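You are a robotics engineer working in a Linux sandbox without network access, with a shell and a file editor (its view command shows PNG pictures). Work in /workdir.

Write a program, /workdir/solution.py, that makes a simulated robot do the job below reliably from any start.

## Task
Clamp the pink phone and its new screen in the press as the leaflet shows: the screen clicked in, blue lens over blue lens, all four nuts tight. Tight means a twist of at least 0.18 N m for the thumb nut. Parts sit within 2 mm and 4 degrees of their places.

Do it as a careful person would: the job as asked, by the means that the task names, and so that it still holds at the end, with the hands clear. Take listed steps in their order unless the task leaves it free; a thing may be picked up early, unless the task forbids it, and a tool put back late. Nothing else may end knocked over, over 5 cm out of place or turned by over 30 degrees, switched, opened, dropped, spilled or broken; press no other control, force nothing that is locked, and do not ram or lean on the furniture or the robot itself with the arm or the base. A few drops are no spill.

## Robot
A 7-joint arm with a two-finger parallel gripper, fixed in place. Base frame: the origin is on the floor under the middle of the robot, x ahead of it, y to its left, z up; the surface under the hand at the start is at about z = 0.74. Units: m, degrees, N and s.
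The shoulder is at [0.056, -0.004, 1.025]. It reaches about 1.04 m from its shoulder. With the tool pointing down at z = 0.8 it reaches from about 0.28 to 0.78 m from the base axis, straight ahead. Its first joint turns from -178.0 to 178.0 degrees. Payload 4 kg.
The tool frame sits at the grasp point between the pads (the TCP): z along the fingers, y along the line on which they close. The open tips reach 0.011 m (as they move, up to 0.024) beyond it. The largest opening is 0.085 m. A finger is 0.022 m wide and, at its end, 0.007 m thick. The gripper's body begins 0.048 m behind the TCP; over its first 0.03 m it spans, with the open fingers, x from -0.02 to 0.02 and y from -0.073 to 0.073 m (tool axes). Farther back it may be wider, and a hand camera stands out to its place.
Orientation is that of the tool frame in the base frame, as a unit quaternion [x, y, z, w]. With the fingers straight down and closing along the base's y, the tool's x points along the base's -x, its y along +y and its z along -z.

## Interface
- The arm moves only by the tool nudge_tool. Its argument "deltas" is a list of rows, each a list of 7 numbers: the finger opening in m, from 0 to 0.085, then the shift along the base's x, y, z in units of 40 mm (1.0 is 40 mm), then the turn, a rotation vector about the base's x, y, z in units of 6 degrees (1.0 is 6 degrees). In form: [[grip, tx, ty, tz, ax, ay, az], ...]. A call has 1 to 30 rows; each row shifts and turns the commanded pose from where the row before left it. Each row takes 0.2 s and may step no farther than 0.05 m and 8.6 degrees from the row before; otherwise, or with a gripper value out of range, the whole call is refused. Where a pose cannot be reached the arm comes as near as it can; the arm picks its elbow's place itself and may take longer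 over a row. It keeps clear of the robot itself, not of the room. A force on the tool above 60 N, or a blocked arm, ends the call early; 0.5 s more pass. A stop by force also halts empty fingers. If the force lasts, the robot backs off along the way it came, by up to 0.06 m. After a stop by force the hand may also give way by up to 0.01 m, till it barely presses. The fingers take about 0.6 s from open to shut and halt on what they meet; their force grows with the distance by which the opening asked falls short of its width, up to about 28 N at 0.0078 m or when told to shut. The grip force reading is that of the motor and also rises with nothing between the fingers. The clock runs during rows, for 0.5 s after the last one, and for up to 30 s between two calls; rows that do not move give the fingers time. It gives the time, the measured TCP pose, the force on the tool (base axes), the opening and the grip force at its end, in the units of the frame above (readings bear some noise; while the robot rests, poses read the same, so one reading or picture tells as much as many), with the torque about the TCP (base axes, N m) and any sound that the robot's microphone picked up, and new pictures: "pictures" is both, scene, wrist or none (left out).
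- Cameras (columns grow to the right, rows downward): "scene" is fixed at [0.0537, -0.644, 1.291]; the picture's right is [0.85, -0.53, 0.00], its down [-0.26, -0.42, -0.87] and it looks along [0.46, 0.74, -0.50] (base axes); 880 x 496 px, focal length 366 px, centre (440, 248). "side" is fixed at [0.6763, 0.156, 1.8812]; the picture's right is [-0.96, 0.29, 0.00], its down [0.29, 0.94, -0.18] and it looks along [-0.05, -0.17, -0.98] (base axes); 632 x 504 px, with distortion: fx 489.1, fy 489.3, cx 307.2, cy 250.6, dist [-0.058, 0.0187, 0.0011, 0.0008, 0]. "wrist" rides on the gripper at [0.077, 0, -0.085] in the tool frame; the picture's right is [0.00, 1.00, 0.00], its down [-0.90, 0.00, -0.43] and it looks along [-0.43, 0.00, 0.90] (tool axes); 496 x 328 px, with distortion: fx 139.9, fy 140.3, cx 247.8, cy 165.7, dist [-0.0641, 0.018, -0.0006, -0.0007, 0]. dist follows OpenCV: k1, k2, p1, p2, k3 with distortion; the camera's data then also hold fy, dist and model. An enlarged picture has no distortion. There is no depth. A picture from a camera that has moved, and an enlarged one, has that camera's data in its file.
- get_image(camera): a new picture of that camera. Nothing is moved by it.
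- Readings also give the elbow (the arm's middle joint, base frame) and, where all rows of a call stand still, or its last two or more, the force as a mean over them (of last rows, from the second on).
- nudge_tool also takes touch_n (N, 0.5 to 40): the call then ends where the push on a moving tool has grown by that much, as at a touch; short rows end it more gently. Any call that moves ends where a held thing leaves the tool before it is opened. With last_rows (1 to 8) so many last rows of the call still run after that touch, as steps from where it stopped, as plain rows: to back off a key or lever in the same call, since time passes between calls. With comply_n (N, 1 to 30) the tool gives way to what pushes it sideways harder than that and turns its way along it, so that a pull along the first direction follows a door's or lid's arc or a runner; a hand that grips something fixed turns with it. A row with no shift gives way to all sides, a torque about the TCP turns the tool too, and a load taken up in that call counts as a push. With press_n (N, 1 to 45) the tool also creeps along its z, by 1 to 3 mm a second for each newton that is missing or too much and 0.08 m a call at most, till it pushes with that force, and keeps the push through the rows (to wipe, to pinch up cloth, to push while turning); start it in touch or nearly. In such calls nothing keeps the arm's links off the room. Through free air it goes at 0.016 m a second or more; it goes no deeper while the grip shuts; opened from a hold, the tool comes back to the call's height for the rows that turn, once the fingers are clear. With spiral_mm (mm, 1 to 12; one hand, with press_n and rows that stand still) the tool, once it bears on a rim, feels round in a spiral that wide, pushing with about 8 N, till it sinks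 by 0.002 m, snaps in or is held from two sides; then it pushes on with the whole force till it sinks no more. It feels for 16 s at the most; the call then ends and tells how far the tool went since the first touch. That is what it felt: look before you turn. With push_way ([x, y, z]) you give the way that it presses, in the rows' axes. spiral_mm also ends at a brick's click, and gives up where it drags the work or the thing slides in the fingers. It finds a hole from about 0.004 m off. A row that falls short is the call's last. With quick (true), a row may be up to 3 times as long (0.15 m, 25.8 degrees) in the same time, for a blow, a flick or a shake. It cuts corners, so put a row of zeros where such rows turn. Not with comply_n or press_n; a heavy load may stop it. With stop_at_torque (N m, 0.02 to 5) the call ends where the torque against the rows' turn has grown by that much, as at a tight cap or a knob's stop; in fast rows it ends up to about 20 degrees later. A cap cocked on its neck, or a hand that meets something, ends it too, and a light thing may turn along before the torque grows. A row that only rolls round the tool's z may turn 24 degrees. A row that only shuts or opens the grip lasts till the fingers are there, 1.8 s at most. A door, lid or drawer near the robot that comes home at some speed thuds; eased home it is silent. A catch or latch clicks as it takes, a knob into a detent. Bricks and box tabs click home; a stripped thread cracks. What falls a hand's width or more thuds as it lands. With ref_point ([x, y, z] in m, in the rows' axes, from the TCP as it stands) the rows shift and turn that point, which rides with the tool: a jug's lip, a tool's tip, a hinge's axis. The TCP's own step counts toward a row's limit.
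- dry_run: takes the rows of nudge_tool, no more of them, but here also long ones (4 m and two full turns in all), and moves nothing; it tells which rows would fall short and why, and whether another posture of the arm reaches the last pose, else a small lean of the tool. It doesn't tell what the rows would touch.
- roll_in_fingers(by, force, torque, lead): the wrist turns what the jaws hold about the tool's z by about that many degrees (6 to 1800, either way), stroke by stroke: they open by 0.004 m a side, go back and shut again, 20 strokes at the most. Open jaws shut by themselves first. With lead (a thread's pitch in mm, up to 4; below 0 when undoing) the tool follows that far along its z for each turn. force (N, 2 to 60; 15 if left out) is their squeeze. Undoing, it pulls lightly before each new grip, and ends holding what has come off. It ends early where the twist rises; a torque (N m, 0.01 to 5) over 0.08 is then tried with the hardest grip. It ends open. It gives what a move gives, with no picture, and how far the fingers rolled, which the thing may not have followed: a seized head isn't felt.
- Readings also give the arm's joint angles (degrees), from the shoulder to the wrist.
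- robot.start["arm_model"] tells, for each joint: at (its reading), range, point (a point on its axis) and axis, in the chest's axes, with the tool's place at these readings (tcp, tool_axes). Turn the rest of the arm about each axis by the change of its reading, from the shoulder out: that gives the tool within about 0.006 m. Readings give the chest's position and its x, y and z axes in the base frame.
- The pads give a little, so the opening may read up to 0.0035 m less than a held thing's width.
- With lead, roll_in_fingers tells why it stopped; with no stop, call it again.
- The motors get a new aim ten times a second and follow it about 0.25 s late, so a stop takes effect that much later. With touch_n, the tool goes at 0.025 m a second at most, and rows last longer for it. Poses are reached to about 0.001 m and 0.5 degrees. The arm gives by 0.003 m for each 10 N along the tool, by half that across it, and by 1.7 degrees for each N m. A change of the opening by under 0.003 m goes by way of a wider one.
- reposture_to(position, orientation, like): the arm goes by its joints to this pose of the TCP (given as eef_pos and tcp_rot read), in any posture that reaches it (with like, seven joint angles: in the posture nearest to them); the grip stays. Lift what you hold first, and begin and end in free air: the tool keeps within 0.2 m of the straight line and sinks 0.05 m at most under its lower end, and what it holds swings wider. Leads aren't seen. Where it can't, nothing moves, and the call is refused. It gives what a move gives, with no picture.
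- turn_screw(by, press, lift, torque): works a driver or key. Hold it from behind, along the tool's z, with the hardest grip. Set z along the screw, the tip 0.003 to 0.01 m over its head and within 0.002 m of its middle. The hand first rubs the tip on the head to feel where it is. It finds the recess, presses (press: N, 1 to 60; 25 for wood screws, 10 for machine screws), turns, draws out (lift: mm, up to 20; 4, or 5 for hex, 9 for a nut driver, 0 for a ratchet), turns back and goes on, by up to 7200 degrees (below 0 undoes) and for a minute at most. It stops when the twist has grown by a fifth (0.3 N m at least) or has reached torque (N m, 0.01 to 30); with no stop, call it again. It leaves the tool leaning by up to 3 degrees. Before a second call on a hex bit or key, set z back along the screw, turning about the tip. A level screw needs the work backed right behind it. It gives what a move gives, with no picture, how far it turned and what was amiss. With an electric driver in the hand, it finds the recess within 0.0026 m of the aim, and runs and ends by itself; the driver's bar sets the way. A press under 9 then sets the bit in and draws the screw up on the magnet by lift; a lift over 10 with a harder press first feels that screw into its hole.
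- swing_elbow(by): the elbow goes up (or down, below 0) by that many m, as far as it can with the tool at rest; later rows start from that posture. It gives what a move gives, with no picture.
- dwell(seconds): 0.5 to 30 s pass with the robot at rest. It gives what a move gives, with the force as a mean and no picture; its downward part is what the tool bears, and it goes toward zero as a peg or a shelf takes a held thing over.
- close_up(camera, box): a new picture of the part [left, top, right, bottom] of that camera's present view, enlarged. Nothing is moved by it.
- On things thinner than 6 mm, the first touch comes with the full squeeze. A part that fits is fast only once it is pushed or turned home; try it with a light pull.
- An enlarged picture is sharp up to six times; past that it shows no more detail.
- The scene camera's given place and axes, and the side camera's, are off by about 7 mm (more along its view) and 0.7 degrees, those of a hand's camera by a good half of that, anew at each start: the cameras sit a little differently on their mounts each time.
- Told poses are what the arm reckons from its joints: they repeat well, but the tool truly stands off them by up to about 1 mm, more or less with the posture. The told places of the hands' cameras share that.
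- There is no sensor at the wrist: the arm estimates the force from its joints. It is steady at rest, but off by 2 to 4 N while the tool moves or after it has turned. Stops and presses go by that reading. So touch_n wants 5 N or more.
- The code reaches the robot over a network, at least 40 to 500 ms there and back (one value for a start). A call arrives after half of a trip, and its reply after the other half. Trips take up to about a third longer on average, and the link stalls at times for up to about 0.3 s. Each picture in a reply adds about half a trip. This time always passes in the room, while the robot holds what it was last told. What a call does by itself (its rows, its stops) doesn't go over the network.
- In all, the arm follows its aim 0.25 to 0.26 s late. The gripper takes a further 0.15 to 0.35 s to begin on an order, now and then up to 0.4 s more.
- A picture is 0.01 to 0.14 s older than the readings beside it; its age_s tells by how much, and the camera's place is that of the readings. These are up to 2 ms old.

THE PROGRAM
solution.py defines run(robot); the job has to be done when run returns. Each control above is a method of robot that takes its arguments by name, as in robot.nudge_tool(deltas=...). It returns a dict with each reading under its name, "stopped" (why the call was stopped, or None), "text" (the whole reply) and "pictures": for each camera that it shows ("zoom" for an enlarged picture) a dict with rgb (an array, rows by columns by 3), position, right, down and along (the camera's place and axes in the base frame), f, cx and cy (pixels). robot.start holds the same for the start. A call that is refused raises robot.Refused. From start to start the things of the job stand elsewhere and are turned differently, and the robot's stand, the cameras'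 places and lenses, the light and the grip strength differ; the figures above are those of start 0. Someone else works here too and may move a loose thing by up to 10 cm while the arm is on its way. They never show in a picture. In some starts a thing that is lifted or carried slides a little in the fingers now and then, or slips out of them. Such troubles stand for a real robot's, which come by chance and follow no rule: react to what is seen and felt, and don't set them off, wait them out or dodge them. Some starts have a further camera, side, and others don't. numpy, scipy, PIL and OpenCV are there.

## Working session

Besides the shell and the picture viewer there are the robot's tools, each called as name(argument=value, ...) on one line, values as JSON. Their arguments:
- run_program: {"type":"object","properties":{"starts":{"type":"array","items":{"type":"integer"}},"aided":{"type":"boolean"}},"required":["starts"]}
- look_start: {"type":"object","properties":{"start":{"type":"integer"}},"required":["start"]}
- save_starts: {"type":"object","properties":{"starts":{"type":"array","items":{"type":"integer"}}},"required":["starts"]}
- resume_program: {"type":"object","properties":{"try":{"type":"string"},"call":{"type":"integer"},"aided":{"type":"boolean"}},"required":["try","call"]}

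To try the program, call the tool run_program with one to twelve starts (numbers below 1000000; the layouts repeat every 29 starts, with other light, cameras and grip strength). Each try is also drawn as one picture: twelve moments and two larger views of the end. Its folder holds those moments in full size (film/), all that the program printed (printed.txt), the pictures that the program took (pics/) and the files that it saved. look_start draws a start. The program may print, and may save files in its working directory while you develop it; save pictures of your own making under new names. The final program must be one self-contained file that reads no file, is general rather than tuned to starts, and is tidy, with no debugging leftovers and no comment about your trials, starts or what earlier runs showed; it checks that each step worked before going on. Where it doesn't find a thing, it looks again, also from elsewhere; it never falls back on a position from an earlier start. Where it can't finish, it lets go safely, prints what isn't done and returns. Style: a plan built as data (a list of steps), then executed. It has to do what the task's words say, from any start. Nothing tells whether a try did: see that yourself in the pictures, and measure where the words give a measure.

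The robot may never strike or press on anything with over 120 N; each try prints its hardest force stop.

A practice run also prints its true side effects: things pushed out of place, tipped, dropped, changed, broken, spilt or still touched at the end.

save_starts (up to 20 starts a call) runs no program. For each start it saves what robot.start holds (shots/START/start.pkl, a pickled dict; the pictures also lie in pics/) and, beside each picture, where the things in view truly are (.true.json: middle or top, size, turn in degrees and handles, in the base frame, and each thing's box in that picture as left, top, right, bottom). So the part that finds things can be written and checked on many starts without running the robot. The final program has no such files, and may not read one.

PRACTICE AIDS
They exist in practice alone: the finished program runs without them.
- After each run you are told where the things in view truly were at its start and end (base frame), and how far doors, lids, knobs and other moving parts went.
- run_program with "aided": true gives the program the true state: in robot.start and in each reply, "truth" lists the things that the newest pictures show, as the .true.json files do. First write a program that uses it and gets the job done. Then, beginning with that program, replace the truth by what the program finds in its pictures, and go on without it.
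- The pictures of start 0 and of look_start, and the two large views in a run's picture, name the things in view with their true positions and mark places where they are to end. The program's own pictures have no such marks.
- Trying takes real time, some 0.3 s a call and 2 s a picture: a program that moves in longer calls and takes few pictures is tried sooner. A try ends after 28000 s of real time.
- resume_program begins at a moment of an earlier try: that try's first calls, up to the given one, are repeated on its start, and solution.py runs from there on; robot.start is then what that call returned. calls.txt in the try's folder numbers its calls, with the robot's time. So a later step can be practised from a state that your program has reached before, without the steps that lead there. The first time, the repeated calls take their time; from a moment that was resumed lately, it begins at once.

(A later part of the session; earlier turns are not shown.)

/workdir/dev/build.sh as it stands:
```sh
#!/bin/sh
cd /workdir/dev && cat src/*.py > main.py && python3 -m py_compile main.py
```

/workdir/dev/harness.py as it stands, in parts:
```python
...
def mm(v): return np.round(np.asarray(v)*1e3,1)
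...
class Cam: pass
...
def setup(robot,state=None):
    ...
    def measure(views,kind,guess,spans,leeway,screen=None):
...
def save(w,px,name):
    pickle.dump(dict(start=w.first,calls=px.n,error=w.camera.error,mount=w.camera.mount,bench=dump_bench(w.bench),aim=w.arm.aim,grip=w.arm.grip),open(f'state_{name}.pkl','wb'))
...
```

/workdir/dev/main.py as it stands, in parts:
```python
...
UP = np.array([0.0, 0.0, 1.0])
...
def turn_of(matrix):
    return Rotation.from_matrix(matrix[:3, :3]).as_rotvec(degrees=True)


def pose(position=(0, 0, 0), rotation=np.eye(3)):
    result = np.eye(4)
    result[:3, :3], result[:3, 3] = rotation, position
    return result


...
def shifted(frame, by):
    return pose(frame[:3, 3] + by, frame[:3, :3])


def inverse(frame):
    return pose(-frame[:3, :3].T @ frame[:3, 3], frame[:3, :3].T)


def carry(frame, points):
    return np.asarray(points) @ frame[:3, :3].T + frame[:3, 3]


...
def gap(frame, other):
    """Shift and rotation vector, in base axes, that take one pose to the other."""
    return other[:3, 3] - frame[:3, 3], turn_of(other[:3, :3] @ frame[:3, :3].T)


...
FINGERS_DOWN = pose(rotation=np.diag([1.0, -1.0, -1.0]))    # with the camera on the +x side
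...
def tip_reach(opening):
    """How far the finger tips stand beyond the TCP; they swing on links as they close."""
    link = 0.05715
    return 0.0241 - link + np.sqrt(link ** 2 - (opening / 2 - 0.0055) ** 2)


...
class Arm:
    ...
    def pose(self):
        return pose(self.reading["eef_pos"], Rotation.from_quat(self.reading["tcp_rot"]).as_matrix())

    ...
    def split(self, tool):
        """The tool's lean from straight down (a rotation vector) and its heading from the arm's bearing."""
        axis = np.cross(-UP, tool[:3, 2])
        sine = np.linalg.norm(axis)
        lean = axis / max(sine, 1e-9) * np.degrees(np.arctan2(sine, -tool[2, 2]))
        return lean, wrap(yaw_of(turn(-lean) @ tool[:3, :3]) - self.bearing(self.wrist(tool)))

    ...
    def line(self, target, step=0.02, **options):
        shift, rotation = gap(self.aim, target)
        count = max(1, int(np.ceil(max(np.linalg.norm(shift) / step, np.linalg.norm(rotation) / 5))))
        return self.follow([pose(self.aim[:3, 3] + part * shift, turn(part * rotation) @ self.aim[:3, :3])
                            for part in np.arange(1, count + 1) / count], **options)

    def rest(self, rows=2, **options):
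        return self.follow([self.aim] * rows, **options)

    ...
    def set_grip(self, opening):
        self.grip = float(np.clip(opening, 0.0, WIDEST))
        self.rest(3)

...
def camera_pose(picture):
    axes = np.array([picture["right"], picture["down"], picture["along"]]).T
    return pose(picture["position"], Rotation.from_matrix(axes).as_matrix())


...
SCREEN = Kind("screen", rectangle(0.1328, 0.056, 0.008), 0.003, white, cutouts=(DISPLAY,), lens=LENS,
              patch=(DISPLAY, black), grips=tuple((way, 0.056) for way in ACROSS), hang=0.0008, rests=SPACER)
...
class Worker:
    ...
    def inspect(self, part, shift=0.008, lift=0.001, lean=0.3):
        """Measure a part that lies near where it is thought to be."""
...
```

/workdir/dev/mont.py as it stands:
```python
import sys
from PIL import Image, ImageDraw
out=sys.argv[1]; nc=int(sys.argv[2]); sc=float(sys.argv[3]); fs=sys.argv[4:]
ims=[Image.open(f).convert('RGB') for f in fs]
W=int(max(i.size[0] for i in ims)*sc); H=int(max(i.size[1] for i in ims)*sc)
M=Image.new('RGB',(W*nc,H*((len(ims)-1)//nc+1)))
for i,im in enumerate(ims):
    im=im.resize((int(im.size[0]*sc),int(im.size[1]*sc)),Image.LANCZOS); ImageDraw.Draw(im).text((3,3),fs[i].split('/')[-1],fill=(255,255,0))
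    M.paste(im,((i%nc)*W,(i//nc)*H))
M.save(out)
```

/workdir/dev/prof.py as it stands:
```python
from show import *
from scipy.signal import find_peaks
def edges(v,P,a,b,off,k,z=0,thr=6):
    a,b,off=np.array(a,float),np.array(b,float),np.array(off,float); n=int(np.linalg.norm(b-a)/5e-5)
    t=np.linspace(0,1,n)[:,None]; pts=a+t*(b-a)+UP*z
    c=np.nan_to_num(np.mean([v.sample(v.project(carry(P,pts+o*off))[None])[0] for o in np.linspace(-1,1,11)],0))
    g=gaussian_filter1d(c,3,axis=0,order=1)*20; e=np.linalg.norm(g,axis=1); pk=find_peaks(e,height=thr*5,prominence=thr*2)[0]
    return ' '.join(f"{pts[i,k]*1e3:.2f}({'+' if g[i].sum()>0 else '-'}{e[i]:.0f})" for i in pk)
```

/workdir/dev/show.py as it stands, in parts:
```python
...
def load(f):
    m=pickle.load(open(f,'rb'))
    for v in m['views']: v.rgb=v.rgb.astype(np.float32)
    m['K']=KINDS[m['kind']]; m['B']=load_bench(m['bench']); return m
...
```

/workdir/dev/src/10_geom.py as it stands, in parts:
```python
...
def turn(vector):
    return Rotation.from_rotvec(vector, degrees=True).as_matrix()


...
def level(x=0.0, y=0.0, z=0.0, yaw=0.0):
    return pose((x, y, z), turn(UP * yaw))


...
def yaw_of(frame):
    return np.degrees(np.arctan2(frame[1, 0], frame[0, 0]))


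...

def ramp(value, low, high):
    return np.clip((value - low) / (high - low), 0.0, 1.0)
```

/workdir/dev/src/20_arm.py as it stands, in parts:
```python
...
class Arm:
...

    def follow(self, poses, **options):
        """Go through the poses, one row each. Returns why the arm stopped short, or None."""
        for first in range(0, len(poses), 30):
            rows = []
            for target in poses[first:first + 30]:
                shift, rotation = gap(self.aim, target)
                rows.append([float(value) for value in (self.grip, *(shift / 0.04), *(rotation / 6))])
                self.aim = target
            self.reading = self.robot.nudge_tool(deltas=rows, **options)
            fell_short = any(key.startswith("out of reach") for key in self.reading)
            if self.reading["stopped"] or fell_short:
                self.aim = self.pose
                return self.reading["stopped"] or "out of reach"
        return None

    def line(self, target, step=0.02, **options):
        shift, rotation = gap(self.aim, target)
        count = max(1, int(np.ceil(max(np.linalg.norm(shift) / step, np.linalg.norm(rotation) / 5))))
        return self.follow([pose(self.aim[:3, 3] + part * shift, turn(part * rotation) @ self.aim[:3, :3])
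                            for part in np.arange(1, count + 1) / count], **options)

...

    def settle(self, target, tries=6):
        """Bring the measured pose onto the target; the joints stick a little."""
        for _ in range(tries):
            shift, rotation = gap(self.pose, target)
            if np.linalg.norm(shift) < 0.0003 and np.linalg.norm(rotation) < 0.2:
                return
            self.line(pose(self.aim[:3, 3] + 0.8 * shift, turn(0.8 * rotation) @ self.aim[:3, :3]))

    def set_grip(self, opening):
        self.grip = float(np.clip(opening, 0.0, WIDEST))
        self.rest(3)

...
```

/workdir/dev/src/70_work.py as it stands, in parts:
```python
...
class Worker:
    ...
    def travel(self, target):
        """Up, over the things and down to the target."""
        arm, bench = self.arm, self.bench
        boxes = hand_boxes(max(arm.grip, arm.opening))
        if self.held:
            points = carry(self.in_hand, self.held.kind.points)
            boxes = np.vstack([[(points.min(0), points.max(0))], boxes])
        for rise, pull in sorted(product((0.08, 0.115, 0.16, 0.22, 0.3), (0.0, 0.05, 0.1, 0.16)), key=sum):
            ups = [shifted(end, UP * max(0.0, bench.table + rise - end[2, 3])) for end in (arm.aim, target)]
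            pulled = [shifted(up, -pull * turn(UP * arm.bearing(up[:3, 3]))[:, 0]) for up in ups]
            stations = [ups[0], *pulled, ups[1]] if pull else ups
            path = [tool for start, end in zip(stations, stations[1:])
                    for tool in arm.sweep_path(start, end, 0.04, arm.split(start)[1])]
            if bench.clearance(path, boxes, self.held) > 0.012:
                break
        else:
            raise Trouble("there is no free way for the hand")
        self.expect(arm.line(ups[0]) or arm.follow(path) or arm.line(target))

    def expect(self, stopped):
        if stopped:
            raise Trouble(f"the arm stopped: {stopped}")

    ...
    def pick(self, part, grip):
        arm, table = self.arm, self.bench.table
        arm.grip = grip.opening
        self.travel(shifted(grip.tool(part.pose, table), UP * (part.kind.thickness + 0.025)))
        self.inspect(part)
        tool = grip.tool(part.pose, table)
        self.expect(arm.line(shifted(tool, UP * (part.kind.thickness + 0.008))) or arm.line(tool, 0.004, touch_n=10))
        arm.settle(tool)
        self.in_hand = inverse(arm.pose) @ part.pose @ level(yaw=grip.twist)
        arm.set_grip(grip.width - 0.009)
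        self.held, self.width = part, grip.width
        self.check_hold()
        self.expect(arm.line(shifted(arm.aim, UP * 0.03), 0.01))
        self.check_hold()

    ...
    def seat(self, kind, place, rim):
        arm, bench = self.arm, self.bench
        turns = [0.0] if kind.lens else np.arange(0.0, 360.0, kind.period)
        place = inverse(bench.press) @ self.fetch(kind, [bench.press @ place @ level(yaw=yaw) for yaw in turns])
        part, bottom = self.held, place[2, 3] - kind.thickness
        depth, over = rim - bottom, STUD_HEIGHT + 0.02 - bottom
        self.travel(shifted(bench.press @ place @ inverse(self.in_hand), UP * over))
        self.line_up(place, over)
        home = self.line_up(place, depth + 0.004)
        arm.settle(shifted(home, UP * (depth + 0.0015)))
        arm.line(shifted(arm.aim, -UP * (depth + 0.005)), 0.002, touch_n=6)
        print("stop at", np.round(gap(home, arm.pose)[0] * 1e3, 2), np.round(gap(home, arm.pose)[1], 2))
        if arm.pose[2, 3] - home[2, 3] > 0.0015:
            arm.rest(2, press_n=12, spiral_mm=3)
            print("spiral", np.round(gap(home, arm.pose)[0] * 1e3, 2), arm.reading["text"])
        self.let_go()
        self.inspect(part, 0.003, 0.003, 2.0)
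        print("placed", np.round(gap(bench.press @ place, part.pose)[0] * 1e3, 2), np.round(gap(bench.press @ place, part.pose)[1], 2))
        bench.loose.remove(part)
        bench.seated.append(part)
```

resume_program(try="010_start0", call=190)

```text
start 0: the program ran to its end; ended at 285 s after 12 calls; force stops 0; side effects: press screen is still touched; picture: runs/011_start0/film.png
truly, at the start (base frame, m): end stop middle [0.837, -0.378, 0.752], turned -176.0 degrees; end stop middle [0.651, 0.385, 0.752], turned 97.0 degrees; silicone bed middle [0.478, 0.146, 0.754], turned -74.0 degrees; pink phone body middle [0.563, 0.17, 0.755], turned -74.0 degrees; pressing pad middle [0.539, -0.301, 0.754], turned -88.0 degrees; pressure plate middle [0.627, -0.297, 0.755], turned -88.0 degrees; cross bar middle [0.693, -0.295, 0.756], turned -88.0 degrees; cross bar middle [0.741, -0.293, 0.756], turned -88.0 degrees; white phone screen middle [0.647, 0.195, 0.752], turned -74.0 degrees; thumb nut middle [0.748, 0.015, 0.747], turned 57.0 degrees; thumb nut middle [0.451, -0.18, 0.747], turned -130.0 degrees; thumb nut middle [0.76, 0.088, 0.747], turned 87.0 degrees; thumb nut middle [0.732, -0.159, 0.747], turned -105.0 degrees; phone parts board middle [0.563, 0.17, 0.745], turned -74.0 degrees
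truly, at the end (base frame, m): end stop middle [0.64, 0.041, 0.766], turned 90.0 degrees; end stop middle [0.64, -0.102, 0.766], turned -90.0 degrees; silicone bed middle [0.641, -0.03, 0.757], turned 90.0 degrees; pink phone body middle [0.641, -0.031, 0.764], turned -90.0 degrees; pressing pad middle [0.539, -0.301, 0.754], turned -88.0 degrees; pressure plate middle [0.627, -0.297, 0.755], turned -88.0 degrees; cross bar middle [0.693, -0.295, 0.756], turned -88.0 degrees; cross bar middle [0.741, -0.293, 0.756], turned -88.0 degrees; white phone screen middle [0.652, 0.196, 0.757], turned -74.0 degrees; thumb nut middle [0.748, 0.015, 0.747], turned 57.0 degrees; thumb nut middle [0.451, -0.18, 0.747], turned -130.0 degrees; thumb nut middle [0.76, 0.088, 0.747], turned 87.0 degrees; thumb nut middle [0.732, -0.159, 0.747], turned -105.0 degrees; phone parts board middle [0.563, 0.17, 0.745], turned -74.0 degrees; screen press leaflet middle [0.889, -0.03, 0.873], turned -90.0 degrees
0.066 0.0664 0.1 [0.6475, 0.1941, 0.7712] [0.1, 1.7, 3.1] [-0.43, -0.08, -0.08]
0.058 0.0583 0.0 [0.6475, 0.1941, 0.7712] [1.5, 0.4, 2.6] [-0.2, 0.16, -0.11]
0.055 0.0559 0.4 [0.6475, 0.1941, 0.7713] [0.6, 1.8, 2.8] [-0.35, 0.07, -0.07]
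0.051 0.0508 0.5 [0.6474, 0.1945, 0.7715] [-1.4, 2.6, 2.7] [-0.46, -0.22, -0.02]
```

```bash
cd /workdir; ls runs/011_start0/pics | grep png; python3 dev/mont.py /tmp/m.png 2 0.95 $(ls runs/011_start0/pics/*zoom.png | tail -6)
```

```text
224_zoom.png
225_zoom.png
227_zoom.png
228_zoom.png
230_zoom.png
231_zoom.png
233_zoom.png
234_zoom.png
```

View /tmp/m.png

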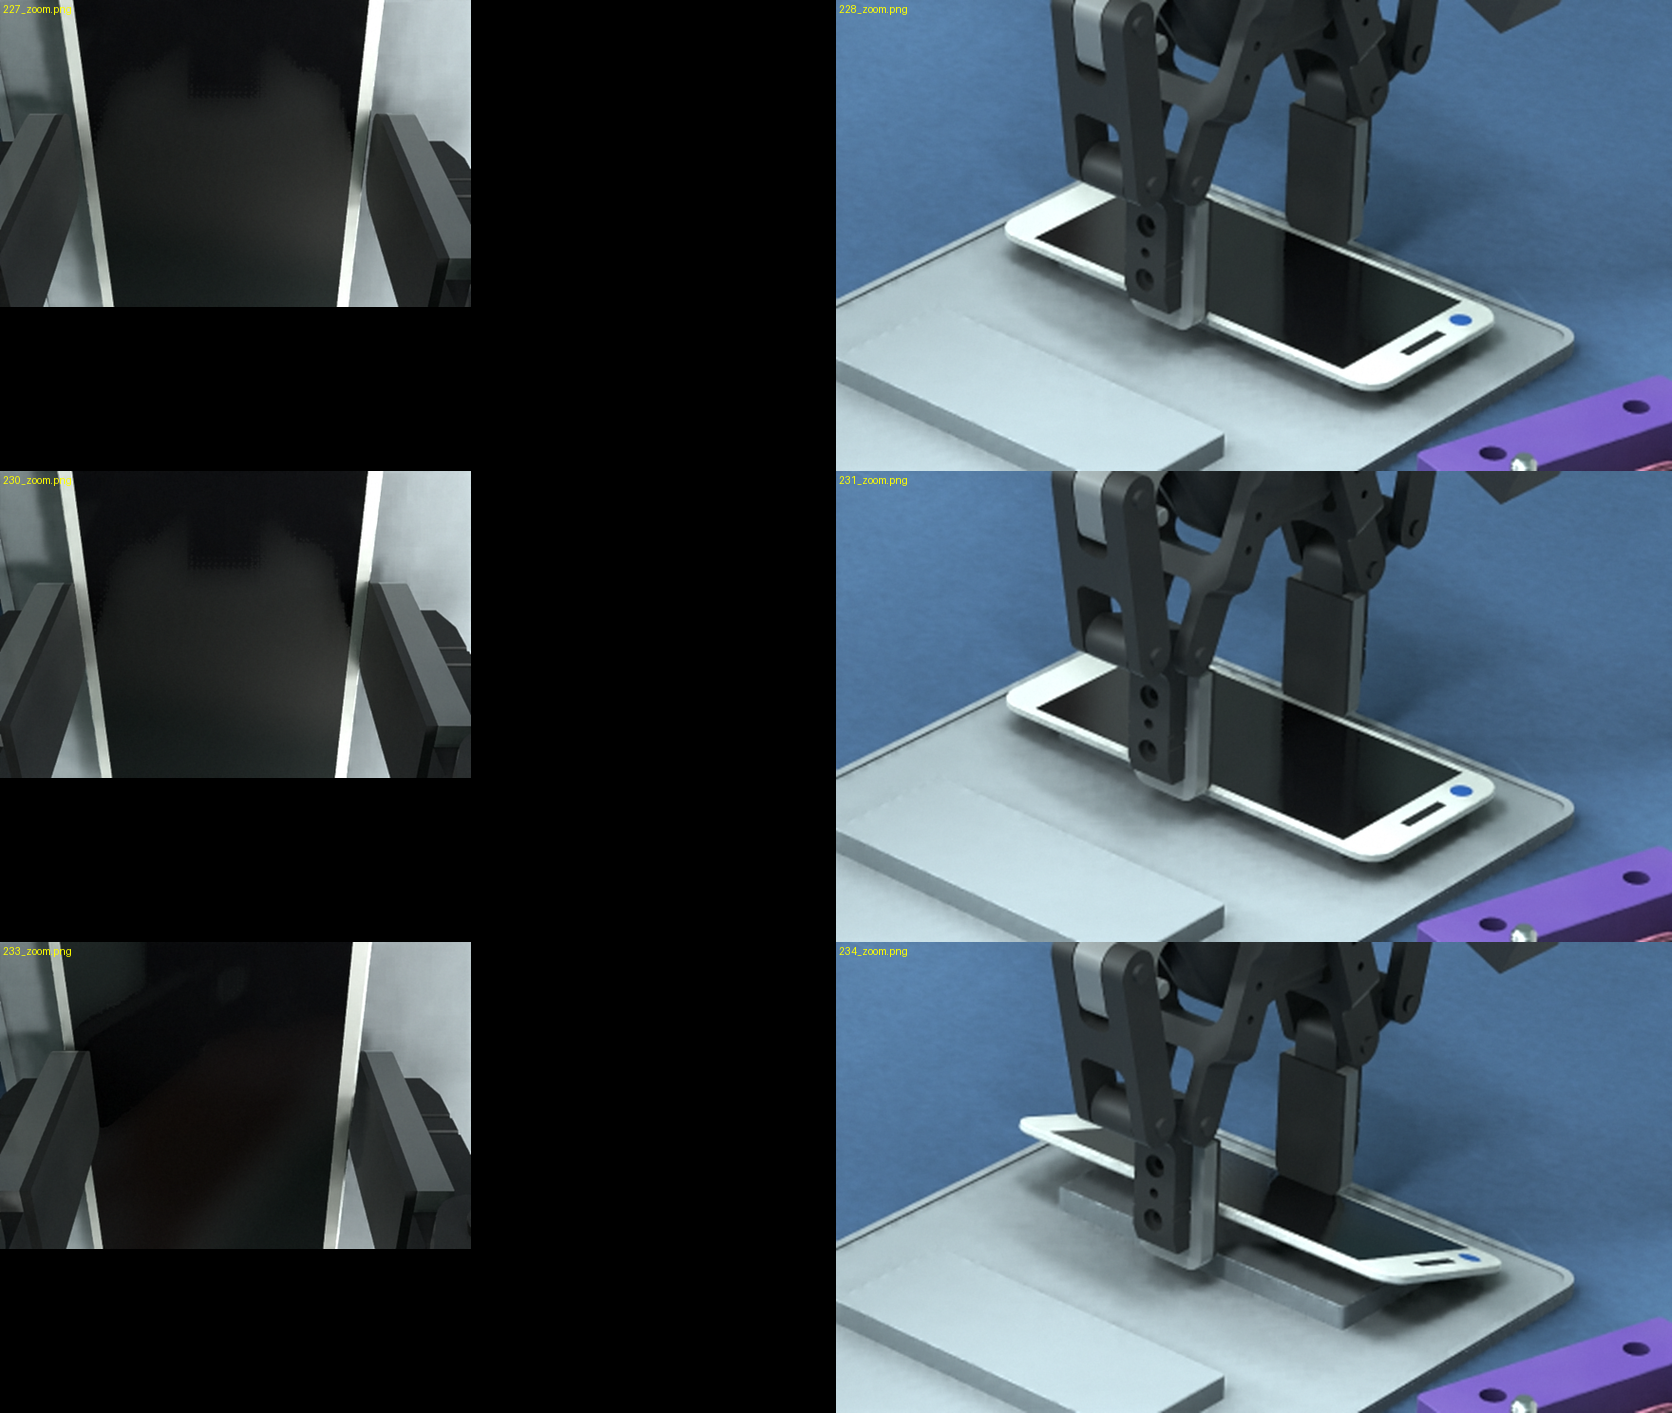

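```bash
cd /workdir; cp runs/010_start0/solution.py solution.py; sed -i 's/SCREEN.hang=0.0005/SCREEN.hang=-0.0015/; s/for g in (0.058,0.053,0.047)/for g in (0.047,)/' solution.py; cat >> solution.py <<'EOF'
def scene(w,px,at=(0.64,-0.03,0.77),r=35):
    sc=w.first['pictures']['scene']; p=carry(inverse(camera_pose(sc)),at); u,v=p[:2]/p[2]*sc['f']+(sc['cx'],sc['cy'])
    px.close_up(camera='scene',box=[int(u-r),int(v-r*0.6),int(u+r),int(v+r*0.55)])
EOF
sed -i 's/    w.camera.shoot((160,80,330,200))/    scene(w,px)/; s/    w.camera.shoot((190,90,300,160)); /    w.camera.shoot((190,90,300,160)); scene(w,px); /' solution.py
```

```text
(no output)
```

resume_program(try="008_start0", call=179)

```text
start 0: the program ran to its end; ended at 314 s after 39 calls; force stops 0; side effects: none; picture: runs/012_start0/film.png
truly, at the start (base frame, m): end stop middle [0.837, -0.378, 0.752], turned -176.0 degrees; end stop middle [0.651, 0.385, 0.752], turned 97.0 degrees; silicone bed middle [0.478, 0.146, 0.754], turned -74.0 degrees; pink phone body middle [0.563, 0.17, 0.755], turned -74.0 degrees; pressing pad middle [0.539, -0.301, 0.754], turned -88.0 degrees; pressure plate middle [0.627, -0.297, 0.755], turned -88.0 degrees; cross bar middle [0.693, -0.295, 0.756], turned -88.0 degrees; cross bar middle [0.741, -0.293, 0.756], turned -88.0 degrees; white phone screen middle [0.647, 0.195, 0.752], turned -74.0 degrees; thumb nut middle [0.748, 0.015, 0.747], turned 57.0 degrees; thumb nut middle [0.451, -0.18, 0.747], turned -130.0 degrees; thumb nut middle [0.76, 0.088, 0.747], turned 87.0 degrees; thumb nut middle [0.732, -0.159, 0.747], turned -105.0 degrees; phone parts board middle [0.563, 0.17, 0.745], turned -74.0 degrees
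truly, at the end (base frame, m): end stop middle [0.641, 0.042, 0.766], turned 91.0 degrees; end stop middle [0.64, -0.102, 0.766], turned -90.0 degrees; silicone bed middle [0.641, -0.03, 0.757], turned 90.0 degrees; pink phone body middle [0.641, -0.031, 0.764], turned -90.0 degrees; pressing pad middle [0.539, -0.301, 0.754], turned -88.0 degrees; pressure plate middle [0.627, -0.297, 0.755], turned -88.0 degrees; cross bar middle [0.693, -0.295, 0.756], turned -88.0 degrees; cross bar middle [0.741, -0.293, 0.756], turned -88.0 degrees; white phone screen middle [0.641, -0.03, 0.769], turned -90.0 degrees; thumb nut middle [0.748, 0.015, 0.747], turned 57.0 degrees; thumb nut middle [0.451, -0.18, 0.747], turned -130.0 degrees; thumb nut middle [0.76, 0.088, 0.747], turned 87.0 degrees; thumb nut middle [0.732, -0.159, 0.747], turned -105.0 degrees; phone parts board middle [0.563, 0.17, 0.745], turned -74.0 degrees; screen press leaflet middle [0.889, -0.03, 0.873], turned -90.0 degrees; press parts board middle [0.627, -0.297, 0.745], turned -88.0 degrees
phone [640.7 -30.5 768.4]
seen z 754.3
touch [-0.2  0.9 -1. ] [0.02 0.07 0.38] 0.0305
at [-0.4 -0.5 -0.1] [-0.09  0.07 -0.13]
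0.047 0.0559 27.7 [-0.4 -0.5 -0.1]
in hand [-0.8  0.4 14. ] tip 0.019484488671728785 calls 199
[ 0.1 -1.1  4.7] [-0.04  0.3  -0.12]
[ 0.2 -1.1  3. ] [-0.04  0.3  -0.12] stopped in row 13: the force on the tool changed by as much as was asked; the commanded pose now lies on the row's line, as far along as the tool got
screen vs phone [1.5 1.6 2.8] [-0.02 -0.31 -0.26]
calls 207
touch [ 0.5  0.1 -0.1]
10 [ 0.7  0.2 -0.4] [-0.45, -2.54, 9.1] []
20 [ 0.8  0.2 -0.9] [-4.64, 0.45, 18.47] []
30 [ 0.9  0.2 -1.2] [-9.1, 0.44, 28.95] []
screen vs phone [-0.6  0.3  2.4] [-0.17 -0.31  0.27]
calls 218
```

```bash
cd /workdir; tail -26 runs/012_start0/trace.txt | cut -c1-230; f=($(ls runs/012_start0/pics/*zoom.png | tail -7)); python3 dev/mont.py /tmp/m.png 3 0.75 ${f[0]} ${f[2]} ${f[5]} ${f[1]} ${f[4]} ${f[6]}
```

```text
   measure#3 look_in_hand press fit=1.00 looks=1.00 d=[-0.3  0.1  0.2] r=[-0.   -0.    0.03]
198 nudge_tool {'deltas': 5} t=288.5 p=[0.6406, -0.0318, 0.7991] F=[-0.5, -0.5, 0.1] w=0.0559 j=[10, 52, 25, 75, -23, 58, -71]  
199 close_up {'camera': 'wrist', 'box': [71, 24, 422, 256]}
   measure#4 look_in_hand screen fit=0.99 looks=1.00 d=[0.2 0.6 0.3] r=[-0.06  0.19  0.2 ]
   measure#5 look_in_hand press fit=1.00 looks=1.00 d=[0.2 0.2 0.1] r=[-0.   -0.    0.02]
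200 nudge_tool {'deltas': 4} t=290.2 p=[0.6413, -0.0326, 0.7888] F=[-1.0, 0.0, -1.2] w=0.0559 j=[9, 53, 25, 75, -24, 57, -70]  
201 nudge_tool {'deltas': 17, 'touch_n': 6} t=293.5 p=[0.6414, -0.0326, 0.7871] F=[-1.1, 0.6, -0.3] w=0.0559 j=[9, 53, 25, 75, -24, 56, -70] stopped in row 13: the force on the tool changed by as much  
202 close_up {'camera': 'scene', 'box': [470, 242, 540, 282]}
203 nudge_tool {'deltas': 3} t=295.5 p=[0.6413, -0.0326, 0.7871] F=[-1.1, 0.9, -1.5] w=0.0659 j=[10, 53, 25, 76, -24, 56, -70]  {'mean force': [-1.57, 0.85, -0.89]}
204 nudge_tool {'deltas': 4} t=297.0 p=[0.6412, -0.0323, 0.8223] F=[-1.9, 0.0, 2.3] w=0.0659 j=[10, 50, 26, 75, -22, 60, -71]  
205 close_up {'camera': 'wrist', 'box': [190, 90, 300, 160]}
206 close_up {'camera': 'scene', 'box': [470, 242, 540, 282]}
207 close_up {'camera': 'wrist', 'box': [145, 96, 349, 231]}
   measure#6 inspect screen fit=1.00 looks=1.00 d=[ 0.2  1.3 -1.8] r=[ 0.2  -0.   -0.16]
208 nudge_tool {'deltas': 3} t=299.8 p=[0.6412, -0.0322, 0.8219] F=[-1.6, 0.0, -0.4] w=0.0 j=[10, 50, 26, 75, -22, 60, -71]  {'mean force': [-2.13, -0.22, -0.16]}
209 nudge_tool {'deltas': 2} t=300.8 p=[0.6407, -0.0304, 0.8015] F=[-1.4, 0.5, 0.9] w=0.0 j=[10, 52, 25, 76, -23, 57, -71]  
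210 nudge_tool {'deltas': 12, 'touch_n': 6} t=303.8 p=[0.6412, -0.0304, 0.7937] F=[-0.2, -2.1, 3.1] w=0.0 j=[10, 53, 25, 76, -24, 56, -71]  
211 nudge_tool {'deltas': 8, 'press_n': 10} t=306.0 p=[0.6414, -0.0303, 0.7934] F=[-0.9, -2.0, 9.9] w=0.0 j=[10, 52, 25, 76, -24, 56, -71]  {'mean force': [-0.45, -2.54, 9.1]}
212 nudge_tool {'deltas': 8, 'press_n': 20} t=308.2 p=[0.6415, -0.0303, 0.7929] F=[-4.7, 1.0, 19.0] w=0.0 j=[10, 52, 25, 76, -24, 56, -71]  {'mean force': [-4.64, 0.45, 18.47]}
213 nudge_tool {'deltas': 8, 'press_n': 30} t=310.5 p=[0.6416, -0.0303, 0.7926] F=[-9.7, 0.9, 30.3] w=0.0 j=[10, 53, 25, 76, -24, 56, -71]  {'mean force': [-9.1, 0.44, 28.95]}
214 nudge_tool {'deltas': 2} t=311.5 p=[0.6396, -0.0304, 0.8088] F=[0.4, 0.0, -0.8] w=0.0 j=[9, 52, 25, 74, -23, 59, -71]  
215 nudge_tool {'deltas': 3} t=313.3 p=[0.6398, -0.0307, 0.8099] F=[0.3, -1.3, -1.7] w=0.0705 j=[9, 52, 25, 74, -23, 60, -71]  {'mean force': [0.12, -0.89, -1.87]}
216 close_up {'camera': 'wrist', 'box': [190, 90, 300, 160]}
217 close_up {'camera': 'scene', 'box': [470, 242, 540, 282]}
218 close_up {'camera': 'wrist', 'box': [134, 92, 352, 237]}
   measure#7 inspect screen fit=0.99 looks=1.00 d=[-2.1 -1.3 -0.4] r=[-0.15 -0.    0.52]
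```

View /tmp/m.png

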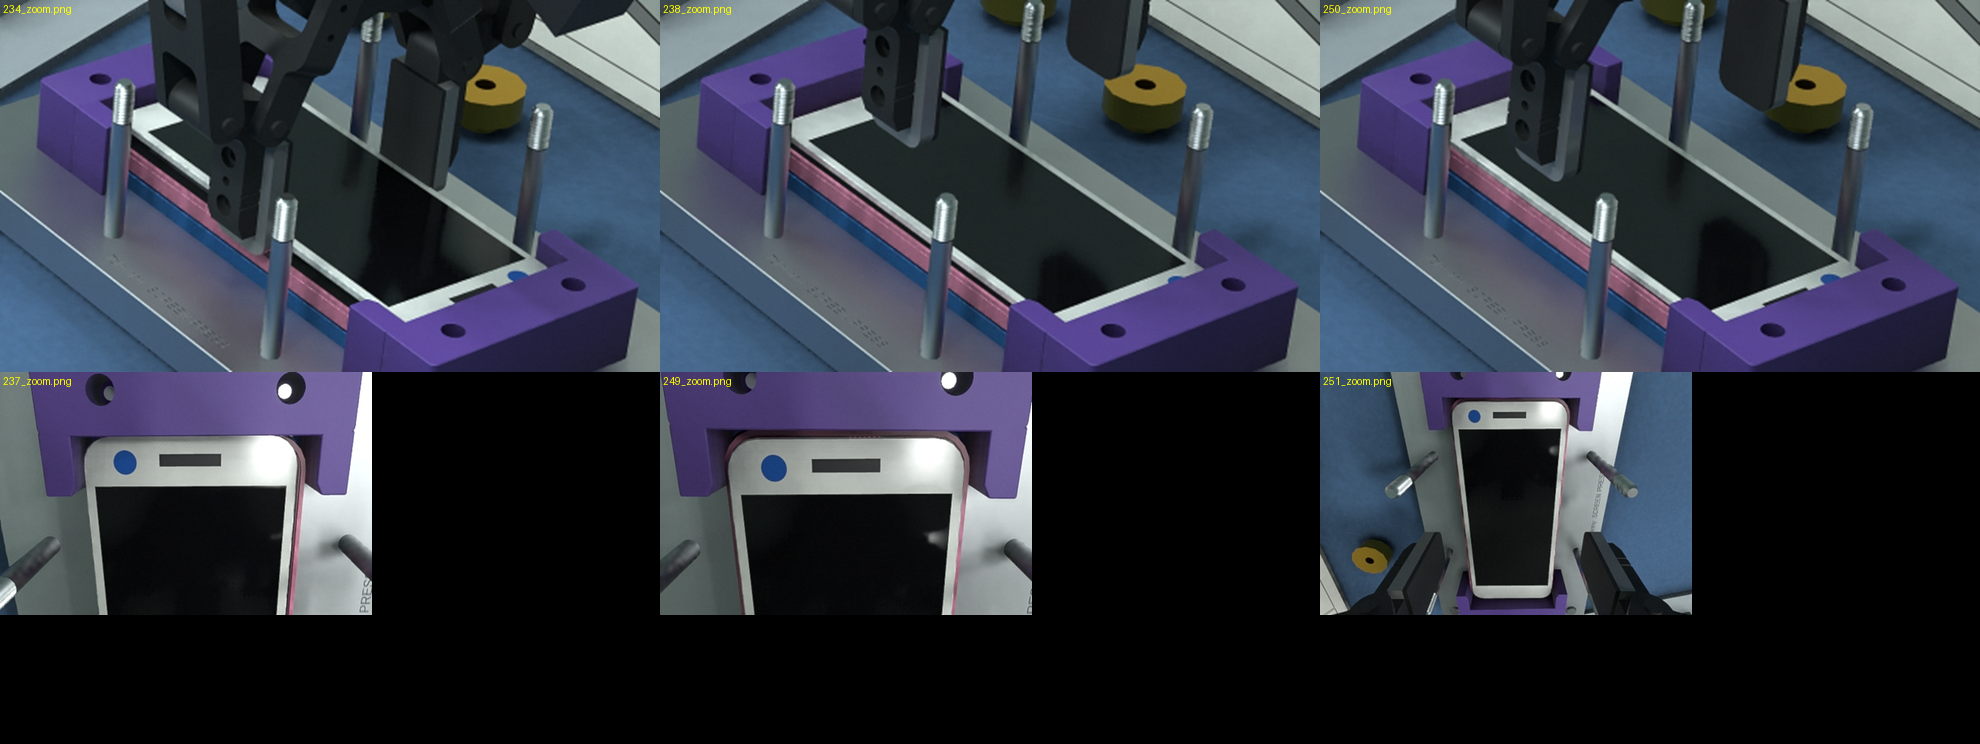

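```bash
cd /workdir; cat >> dev/harness.py <<'EOF'
def scene(w,px,at=None,r=35):
    at=w.bench.press[:3,3]+UP*0.02 if at is None else at
    sc=w.first['pictures']['scene']; p=carry(inverse(camera_pose(sc)),at); u,v=p[:2]/p[2]*sc['f']+(sc['cx'],sc['cy'])
    px.close_up(camera='scene',box=[int(u-r),int(v-r*0.6),int(u+r),int(v+r*0.55)])
def news(r):
    std=('time_s','eef_pos','tcp_rot','contact_force','torque','grip_width','gripper_force','joint angles','elbow','chest','joints allow','mean force')
    return [l for l in r['text'].split('\n') if not l.startswith(std)]
EOF
cat > solution.py <<'EOF'
import sys
sys.path.insert(0,'/workdir/dev')
from harness import *
def run(robot):
    w,px=setup(robot,'/workdir/runs/012_start0/state_screen_pressed.pkl'); arm,b=w.arm,w.bench
    phone,part=b.seated[-2:]
    arm.set_grip(0.0)
    for x in (0,0.045,-0.045,0):
        top=b.press@pose((x,0,0.016+tip_reach(0)))@FINGERS_DOWN
        arm.line(shifted(top,UP*0.008)); arm.line(shifted(top,-UP*0.004),0.0005,touch_n=6); print(x,'touch',mm(gap(top,arm.pose)[0]),news(arm.reading))
        for n in (20,35,45):
            arm.rest(8,press_n=n); print(n,mm(gap(top,arm.pose)[0]),arm.reading.get('mean force'),news(arm.reading))
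        arm.line(shifted(top,UP*0.008),0.003)
    arm.line(shifted(top,UP*0.035)); arm.set_grip(0.07)
    scene(w,px); w.inspect(part,0.003,0.003,2.0); print('screen vs phone',mm((inverse(phone.pose)@part.pose)[:3,3]),turn_of(inverse(phone.pose)@part.pose).round(2))
    save(w,px,'screen_pressed'); print('calls',px.n)
EOF
grep -il "click\|sound\|heard" runs/012_start0/* 2>/dev/null
```

```text
runs/012_start0/solution.py
```

resume_program(try="012_start0", call=218)

```text
start 0: the program ran to its end; ended at 366 s after 29 calls; force stops 0; side effects: none; picture: runs/013_start0/film.png
truly, at the start (base frame, m): end stop middle [0.837, -0.378, 0.752], turned -176.0 degrees; end stop middle [0.651, 0.385, 0.752], turned 97.0 degrees; silicone bed middle [0.478, 0.146, 0.754], turned -74.0 degrees; pink phone body middle [0.563, 0.17, 0.755], turned -74.0 degrees; pressing pad middle [0.539, -0.301, 0.754], turned -88.0 degrees; pressure plate middle [0.627, -0.297, 0.755], turned -88.0 degrees; cross bar middle [0.693, -0.295, 0.756], turned -88.0 degrees; cross bar middle [0.741, -0.293, 0.756], turned -88.0 degrees; white phone screen middle [0.647, 0.195, 0.752], turned -74.0 degrees; thumb nut middle [0.748, 0.015, 0.747], turned 57.0 degrees; thumb nut middle [0.451, -0.18, 0.747], turned -130.0 degrees; thumb nut middle [0.76, 0.088, 0.747], turned 87.0 degrees; thumb nut middle [0.732, -0.159, 0.747], turned -105.0 degrees; phone parts board middle [0.563, 0.17, 0.745], turned -74.0 degrees
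truly, at the end (base frame, m): end stop middle [0.641, 0.042, 0.766], turned 91.0 degrees; end stop middle [0.64, -0.102, 0.766], turned -90.0 degrees; silicone bed middle [0.641, -0.03, 0.757], turned 90.0 degrees; pink phone body middle [0.641, -0.031, 0.764], turned -90.0 degrees; pressing pad middle [0.539, -0.301, 0.754], turned -88.0 degrees; pressure plate middle [0.627, -0.297, 0.755], turned -88.0 degrees; cross bar middle [0.693, -0.295, 0.756], turned -88.0 degrees; cross bar middle [0.741, -0.293, 0.756], turned -88.0 degrees; white phone screen middle [0.641, -0.031, 0.768], turned -90.0 degrees; thumb nut middle [0.748, 0.015, 0.747], turned 57.0 degrees; thumb nut middle [0.451, -0.18, 0.747], turned -130.0 degrees; thumb nut middle [0.76, 0.088, 0.747], turned 87.0 degrees; thumb nut middle [0.732, -0.159, 0.747], turned -105.0 degrees; phone parts board middle [0.563, 0.17, 0.745], turned -74.0 degrees; screen press leaflet middle [0.889, -0.03, 0.873], turned -90.0 degrees; press parts board middle [0.627, -0.297, 0.745], turned -88.0 degrees
0 touch [-0.7 -0.2 -1.2] ["stopped in row 8: the force on the tool changed by as much as was asked; the commanded pose now lies on the row's line, as far along as the tool got"]
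20 [-0.7 -0.2 -1.8] [-6.41, 0.01, 17.32] []
35 [-0.7 -0.1 -2.2] [-10.56, -1.18, 33.09] []
45 [-0.8  0.1 -2.5] [-15.34, -1.09, 43.98] []
0.045 touch [ 6.1 12.8 -1.4] ["stopped in row 2: the force on the tool changed by as much as was asked; the commanded pose now lies on the row's line, as far along as the tool got"]
20 [ 6.8 13.  -2.1] [-7.16, -0.87, 17.35] []
35 [ 6.9 13.2 -2.4] [-11.66, 0.25, 32.41] []
45 [ 7.2 13.4 -2.6] [-16.33, 1.24, 43.04] []
-0.045 touch [  8.  -13.4  -1.3] ["stopped in row 8: the force on the tool changed by as much as was asked; the commanded pose now lies on the row's line, as far along as the tool got"]
20 [  8.1 -13.4  -2.1] [-7.68, 0.35, 17.74] []
35 [  8.2 -13.5  -2.4] [-14.81, 1.28, 33.3] []
45 [  8.3 -13.7  -2.6] [-18.1, 1.18, 43.56] []
0 touch [ 7.6 11.  -1.4] ["stopped in row 8: the force on the tool changed by as much as was asked; the commanded pose now lies on the row's line, as far along as the tool got"]
20 [ 7.9 11.1 -1.8] [-10.45, 0.65, 17.6] []
35 [ 8.  11.2 -2.1] [-15.82, -0.08, 32.72] []
45 [ 8.1 11.2 -2.3] [-19.83, -1.14, 43.59] []
screen vs phone [0.1 0.3 1.4] [-0.22 -0.15  0.31]
calls 247
```

```bash
cd /workdir; cat runs/013_start0/trace.txt | sed 's/j=\[[^]]*\]//' | cut -c1-200 | head -16; f=($(ls runs/013_start0/pics/*zoom.png | tail -2)); python3 dev/mont.py /tmp/m.png 2 1 runs/012_start0/pics/250_zoom.png ${f[0]}
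```

```text
219 nudge_tool {'deltas': 3} t=316.0 p=[0.6398, -0.0308, 0.8098] F=[0.7, 0.3, -1.7] w=0.0   {'mean force': [0.5, -0.29, -1.55]}
220 nudge_tool {'deltas': 2} t=317.0 p=[0.6392, -0.0299, 0.7921] F=[-5.1, 1.0, 15.1] w=0.0   {'heard': 'snap'}
221 nudge_tool {'deltas': 25, 'touch_n': 6} t=319.3 p=[0.639, -0.0297, 0.7926] F=[-1.3, -2.2, 3.3] w=0.0  stopped in row 8: the force on the tool changed by as much a 
222 nudge_tool {'deltas': 8, 'press_n': 20} t=321.7 p=[0.639, -0.0297, 0.792] F=[-7.2, 0.6, 19.6] w=0.0   {'mean force': [-6.41, 0.01, 17.32]}
223 nudge_tool {'deltas': 8, 'press_n': 35} t=323.9 p=[0.639, -0.0296, 0.7916] F=[-11.0, -1.4, 33.9] w=0.0   {'mean force': [-10.56, -1.18, 33.09]}
224 nudge_tool {'deltas': 8, 'press_n': 45} t=326.2 p=[0.6389, -0.0294, 0.7913] F=[-15.9, -1.1, 44.3] w=0.0   {'mean force': [-15.34, -1.09, 43.98]}
225 nudge_tool {'deltas': 4} t=327.6 p=[0.6391, -0.0293, 0.7916] F=[-11.2, -0.2, 31.4] w=0.0   
226 nudge_tool {'deltas': 3} t=328.8 p=[0.646, -0.0605, 0.7918] F=[-0.6, 15.2, 27.7] w=0.0   
227 nudge_tool {'deltas': 25, 'touch_n': 6} t=329.8 p=[0.6458, -0.0617, 0.7924] F=[0.3, -1.8, 1.8] w=0.0  stopped in row 2: the force on the tool changed by as much a 
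228 nudge_tool {'deltas': 8, 'press_n': 20} t=332.1 p=[0.6465, -0.0615, 0.7917] F=[-7.3, -1.4, 18.9] w=0.0   {'mean force': [-7.16, -0.87, 17.35]}
229 nudge_tool {'deltas': 8, 'press_n': 35} t=334.3 p=[0.6466, -0.0613, 0.7914] F=[-11.1, 2.1, 34.9] w=0.0   {'mean force': [-11.66, 0.25, 32.41]}
230 nudge_tool {'deltas': 8, 'press_n': 45} t=336.5 p=[0.6469, -0.0611, 0.7912] F=[-18.5, 0.4, 43.4] w=0.0   {'mean force': [-16.33, 1.24, 43.04]}
231 nudge_tool {'deltas': 6} t=338.3 p=[0.6467, -0.0618, 0.7916] F=[-3.6, 13.2, 32.9] w=0.0   
232 nudge_tool {'deltas': 5} t=339.9 p=[0.6475, 0.0025, 0.7915] F=[0.7, -18.8, 26.6] w=0.0   
233 nudge_tool {'deltas': 25, 'touch_n': 6} t=342.2 p=[0.6477, 0.0021, 0.7925] F=[-1.4, 0.8, 3.4] w=0.0  stopped in row 8: the force on the tool changed by as much a 
234 nudge_tool {'deltas': 8, 'press_n': 20} t=344.4 p=[0.6478, 0.0021, 0.7917] F=[-8.3, -0.3, 20.2] w=0.0   {'mean force': [-7.68, 0.35, 17.74]}
```

View /tmp/m.png

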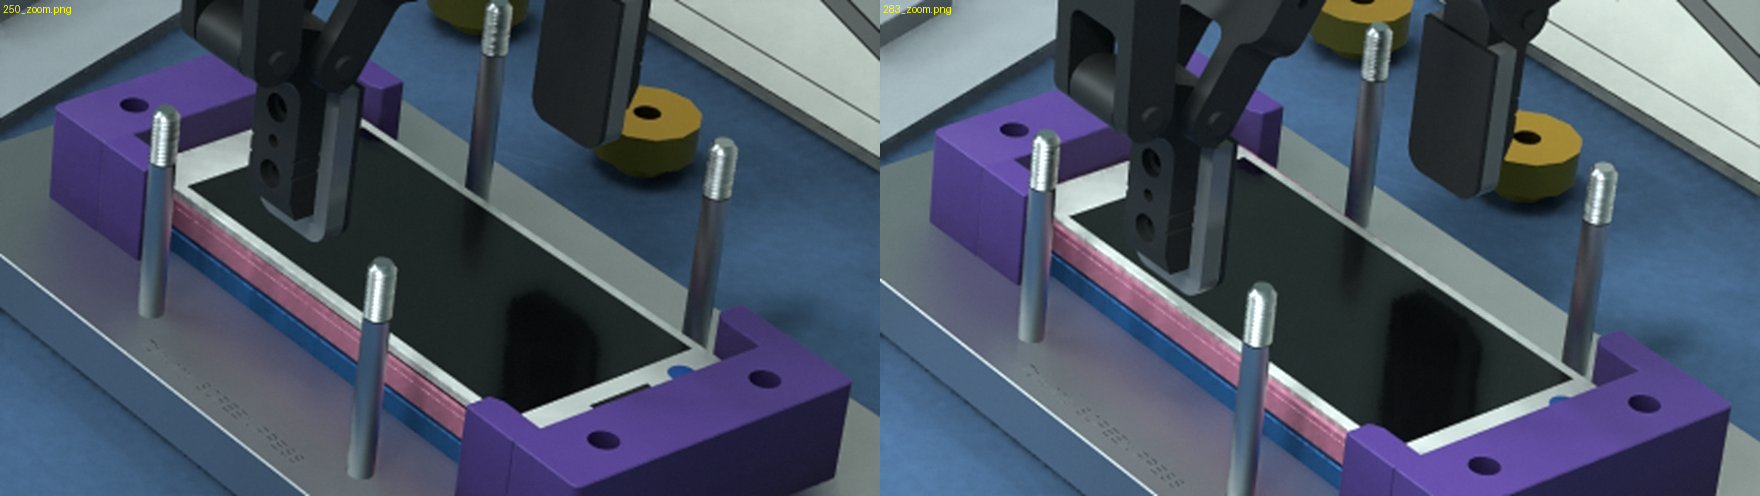

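```bash
cd /workdir/dev; cat > /tmp/t.py <<'EOF'
import sys,glob; sys.path.insert(0,'/workdir/dev')
from prof import *
for f,z in (('012_start0/m001',0.7534),('010_start0/m001',0.7534),('013_start0/m000',0.7690)):
    m=load(f'/workdir/runs/{f}.pkl'); v=m['views'][0]
    P=measure([v],SCREEN,level(*m['pose'][:2,3],z,yaw_of(m['pose'])),(0.001,0.001,0,0,0,0.3),(0.005,0.005,1e-6,0.02,0.02,1)).pose
    print('   x',edges(v,P,(-0.072,-0.015,0),(0.072,-0.015,0),(0,0.003,0),0))
    print('   y',edges(v,P,(0.03,-0.033,0),(0.03,0.033,0),(0.003,0,0),1))
    print('   y',edges(v,P,(-0.03,-0.033,0),(-0.03,0.033,0),(0.003,0,0),1))
    print('   slot',edges(v,P,(0.0596,-0.033,0),(0.0596,0.033,0),(0.0005,0,0),1),'|',edges(v,P,(0.05,0,0),(0.07,0,0),(0,0.003,0),0))
EOF
python3 /tmp/t.py
python3 - <<'EOF'
s=open('src/20_arm.py').read()
a=s.index('    def follow('); b=s.index('    def line(')
s=s[:a]+'''    def follow(self, poses, **options):
        """Go through the poses, one row each. Returns why the arm stopped short, or None."""
        for first in range(0, len(poses), 30):
            path = [self.aim, *poses[first:first + 30]]
            rows = [[self.grip, *(shift / 0.04).tolist(), *(rotation / 6).tolist()]
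                    for shift, rotation in map(gap, path, path[1:])]
            self.reading = self.robot.nudge_tool(deltas=rows, **options)
            self.aim, stopped = path[-1], self.reading["stopped"]
            if stopped and "on the row's line" in stopped:
                self.aim = min((between(start, end, share) for start, end in zip(path, path[1:])
                                for share in np.linspace(0, 1, 11)),
                               key=lambda frame: np.linalg.norm(gap(frame, self.pose)[0]))
                return stopped
            if stopped or any(key.startswith("out of reach") for key in self.reading):
                self.aim = self.pose
                return stopped or "out of reach"
        return None

'''+s[b:]
s=s.replace('''        return self.follow([pose(self.aim[:3, 3] + part * shift, turn(part * rotation) @ self.aim[:3, :3])
                            for part in np.arange(1, count + 1) / count], **options)''','''        return self.follow([between(self.aim, target, (row + 1) / count) for row in range(count)], **options)''')
a=s.index('    def settle('); b=s.index('    def set_grip(')
s=s[:a]+'''    def trim(self):
        """In free air, take up half of the difference between the measured and the commanded pose."""
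        self.aim = between(self.aim, self.pose, 0.5)

    def settle(self, target, radius, within=0.0004):
        """Come so near the target that no point within the radius is off by more; the joints stick a little."""
        stopped = self.line(target, 0.005, touch_n=10)
        for attempt in range(12):
            shift, rotation = gap(self.pose, target)
            off = max(np.linalg.norm(shift[:2]) + radius * abs(np.radians(rotation[2])), abs(shift[2]) * 0.7)
            if stopped or off < within * (1 + attempt / 10):
                break
            self.trim()
            stopped = self.line(target)
        return stopped

'''+s[b:]
open('src/20_arm.py','w').write(s)
s=open('src/10_geom.py').read()
s=s.replace('''def ramp(''','''def between(frame, other, share):
    shift, rotation = gap(frame, other)
    return pose(frame[:3, 3] + share * shift, turn(share * rotation) @ frame[:3, :3])


def ramp(''')
open('src/10_geom.py','w').write(s)
s=open('src/70_work.py').read()
s=s.replace("        self.expect(arm.line(ups[0]) or arm.follow(path) or arm.line(target))\n","        self.expect(arm.line(ups[0]) or arm.follow(path) or arm.line(target) or arm.rest(1))\n        arm.trim()\n")
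s=s.replace("        arm.settle(tool)\n","        self.expect(arm.settle(tool, 0.0, 0.0008))\n").replace("arm.settle(shifted(home, UP * (depth + 0.0015)))","arm.settle(shifted(home, UP * (depth + 0.0015)), kind.radius)")
open('src/70_work.py','w').write(s)
EOF
./build.sh; cd ..; cat > solution.py <<'EOF'
import sys
sys.path.insert(0,'/workdir/dev')
from harness import *
def run(robot):
    w,px=setup(robot,'/workdir/runs/012_start0/state_screen_laid.pkl'); arm,b=w.arm,w.bench
    phone,part=b.seated[-2:]
    def look():
        arm.grip=0.07; arm.line(b.press@level(z=0.068)@FINGERS_DOWN); arm.rest(2); arm.trim()
        w.inspect(part,0.003,0.002,1.0); d=inverse(phone.pose)@part.pose; print('screen vs phone',mm(d[:3,3]),turn_of(d).round(2))
    top=b.press@pose((0,0,0.0165+tip_reach(0.025)))@FINGERS_DOWN
    for it in range(2):
        arm.set_grip(0.025)
        arm.line(shifted(top,UP*0.005)); arm.line(shifted(top,-UP*0.004),0.0005,touch_n=5); print('touch',mm(gap(top,arm.pose)[0]),arm.reading['contact_force'])
        fix=level(*phone.pose[:2,3],0,yaw_of(phone.pose))@inverse(level(*part.pose[:2,3],0,yaw_of(part.pose)))
        want=fix@arm.pose; down=shifted(arm.aim,-UP*0.001); arm.line(down); arm.line(fix@down,0.0005)
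        print('dragged',mm(gap(want,arm.pose)[0]),gap(want,arm.pose)[1].round(2),arm.reading['contact_force'],news(arm.reading))
        arm.line(shifted(arm.aim,UP*0.006),0.001); look()
    arm.set_grip(0.025); arm.line(shifted(top,UP*0.004)); arm.line(shifted(top,-UP*0.004),0.0005,touch_n=5); print('touch',mm(gap(top,arm.pose)[0]),arm.reading['contact_force'])
    for i in range(9):
        arm.line(shifted(arm.aim,-UP*0.001)); print(i,mm(gap(top,arm.pose)[0]),arm.reading['contact_force'],arm.reading.get('heard'))
        if arm.reading.get('heard'): break
    arm.line(shifted(top,UP*0.006),0.002); look()
    save(w,px,'6'); print('calls',px.n)
EOF
```

```text
   x -70.45(+77) -68.75(-54) -67.15(+187) -54.54(-205) 53.94(+452) 66.65(-325)
   y -28.25(+210) -26.50(+39) -25.54(-379) 25.54(+316) 26.45(-32) 28.15(-269)
   y -28.20(+161) -25.49(-277) 25.54(+191) 28.30(-153)
   slot -28.15(+234) -8.88(+32) -8.03(-329) 7.93(+305) 14.14(-241) 19.94(+248) 27.95(-261) | 54.01(+443) 58.27(+32) 59.07(-379) 61.23(-31) 62.08(+379) 66.79(-289)
   x -70.10(+56) -68.50(-86) -66.85(+198) -54.29(-221) 53.99(+482) 66.60(-358)
   y -28.10(+184) -26.39(+30) -25.49(-393) 25.44(+319) 28.15(-262)
   y -28.15(+169) -25.44(-266) 25.54(+205) 28.20(-166)
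   slot -27.95(+250) -8.73(+43) -8.13(-375) 7.98(+311) 14.24(-278) 20.09(+261) 28.05(-271) | 53.96(+468) 59.02(-376) 62.03(+395) 62.83(-41) 66.64(-304)
   x -67.75(+186) -54.59(-253) 53.94(+505) 66.50(-437) 67.15(+102) 67.95(+115)
   y -29.60(-56) -28.20(+158) -25.54(-399) 25.54(+362) 28.05(-173) 29.25(-100)
   y -28.25(+159) -25.59(-355) 25.59(+244) 28.20(-128) 29.70(-30)
   slot -29.70(+218) -28.65(-96) -27.95(+238) -7.98(-357) 8.08(+362) 14.19(-275) 20.04(+221) 27.85(-138) 28.90(-59) 32.25(+43) | 53.96(+441) 59.07(-423) 59.82(+31) 62.03(+401) 66.49(-289) 67.84(+168)
```

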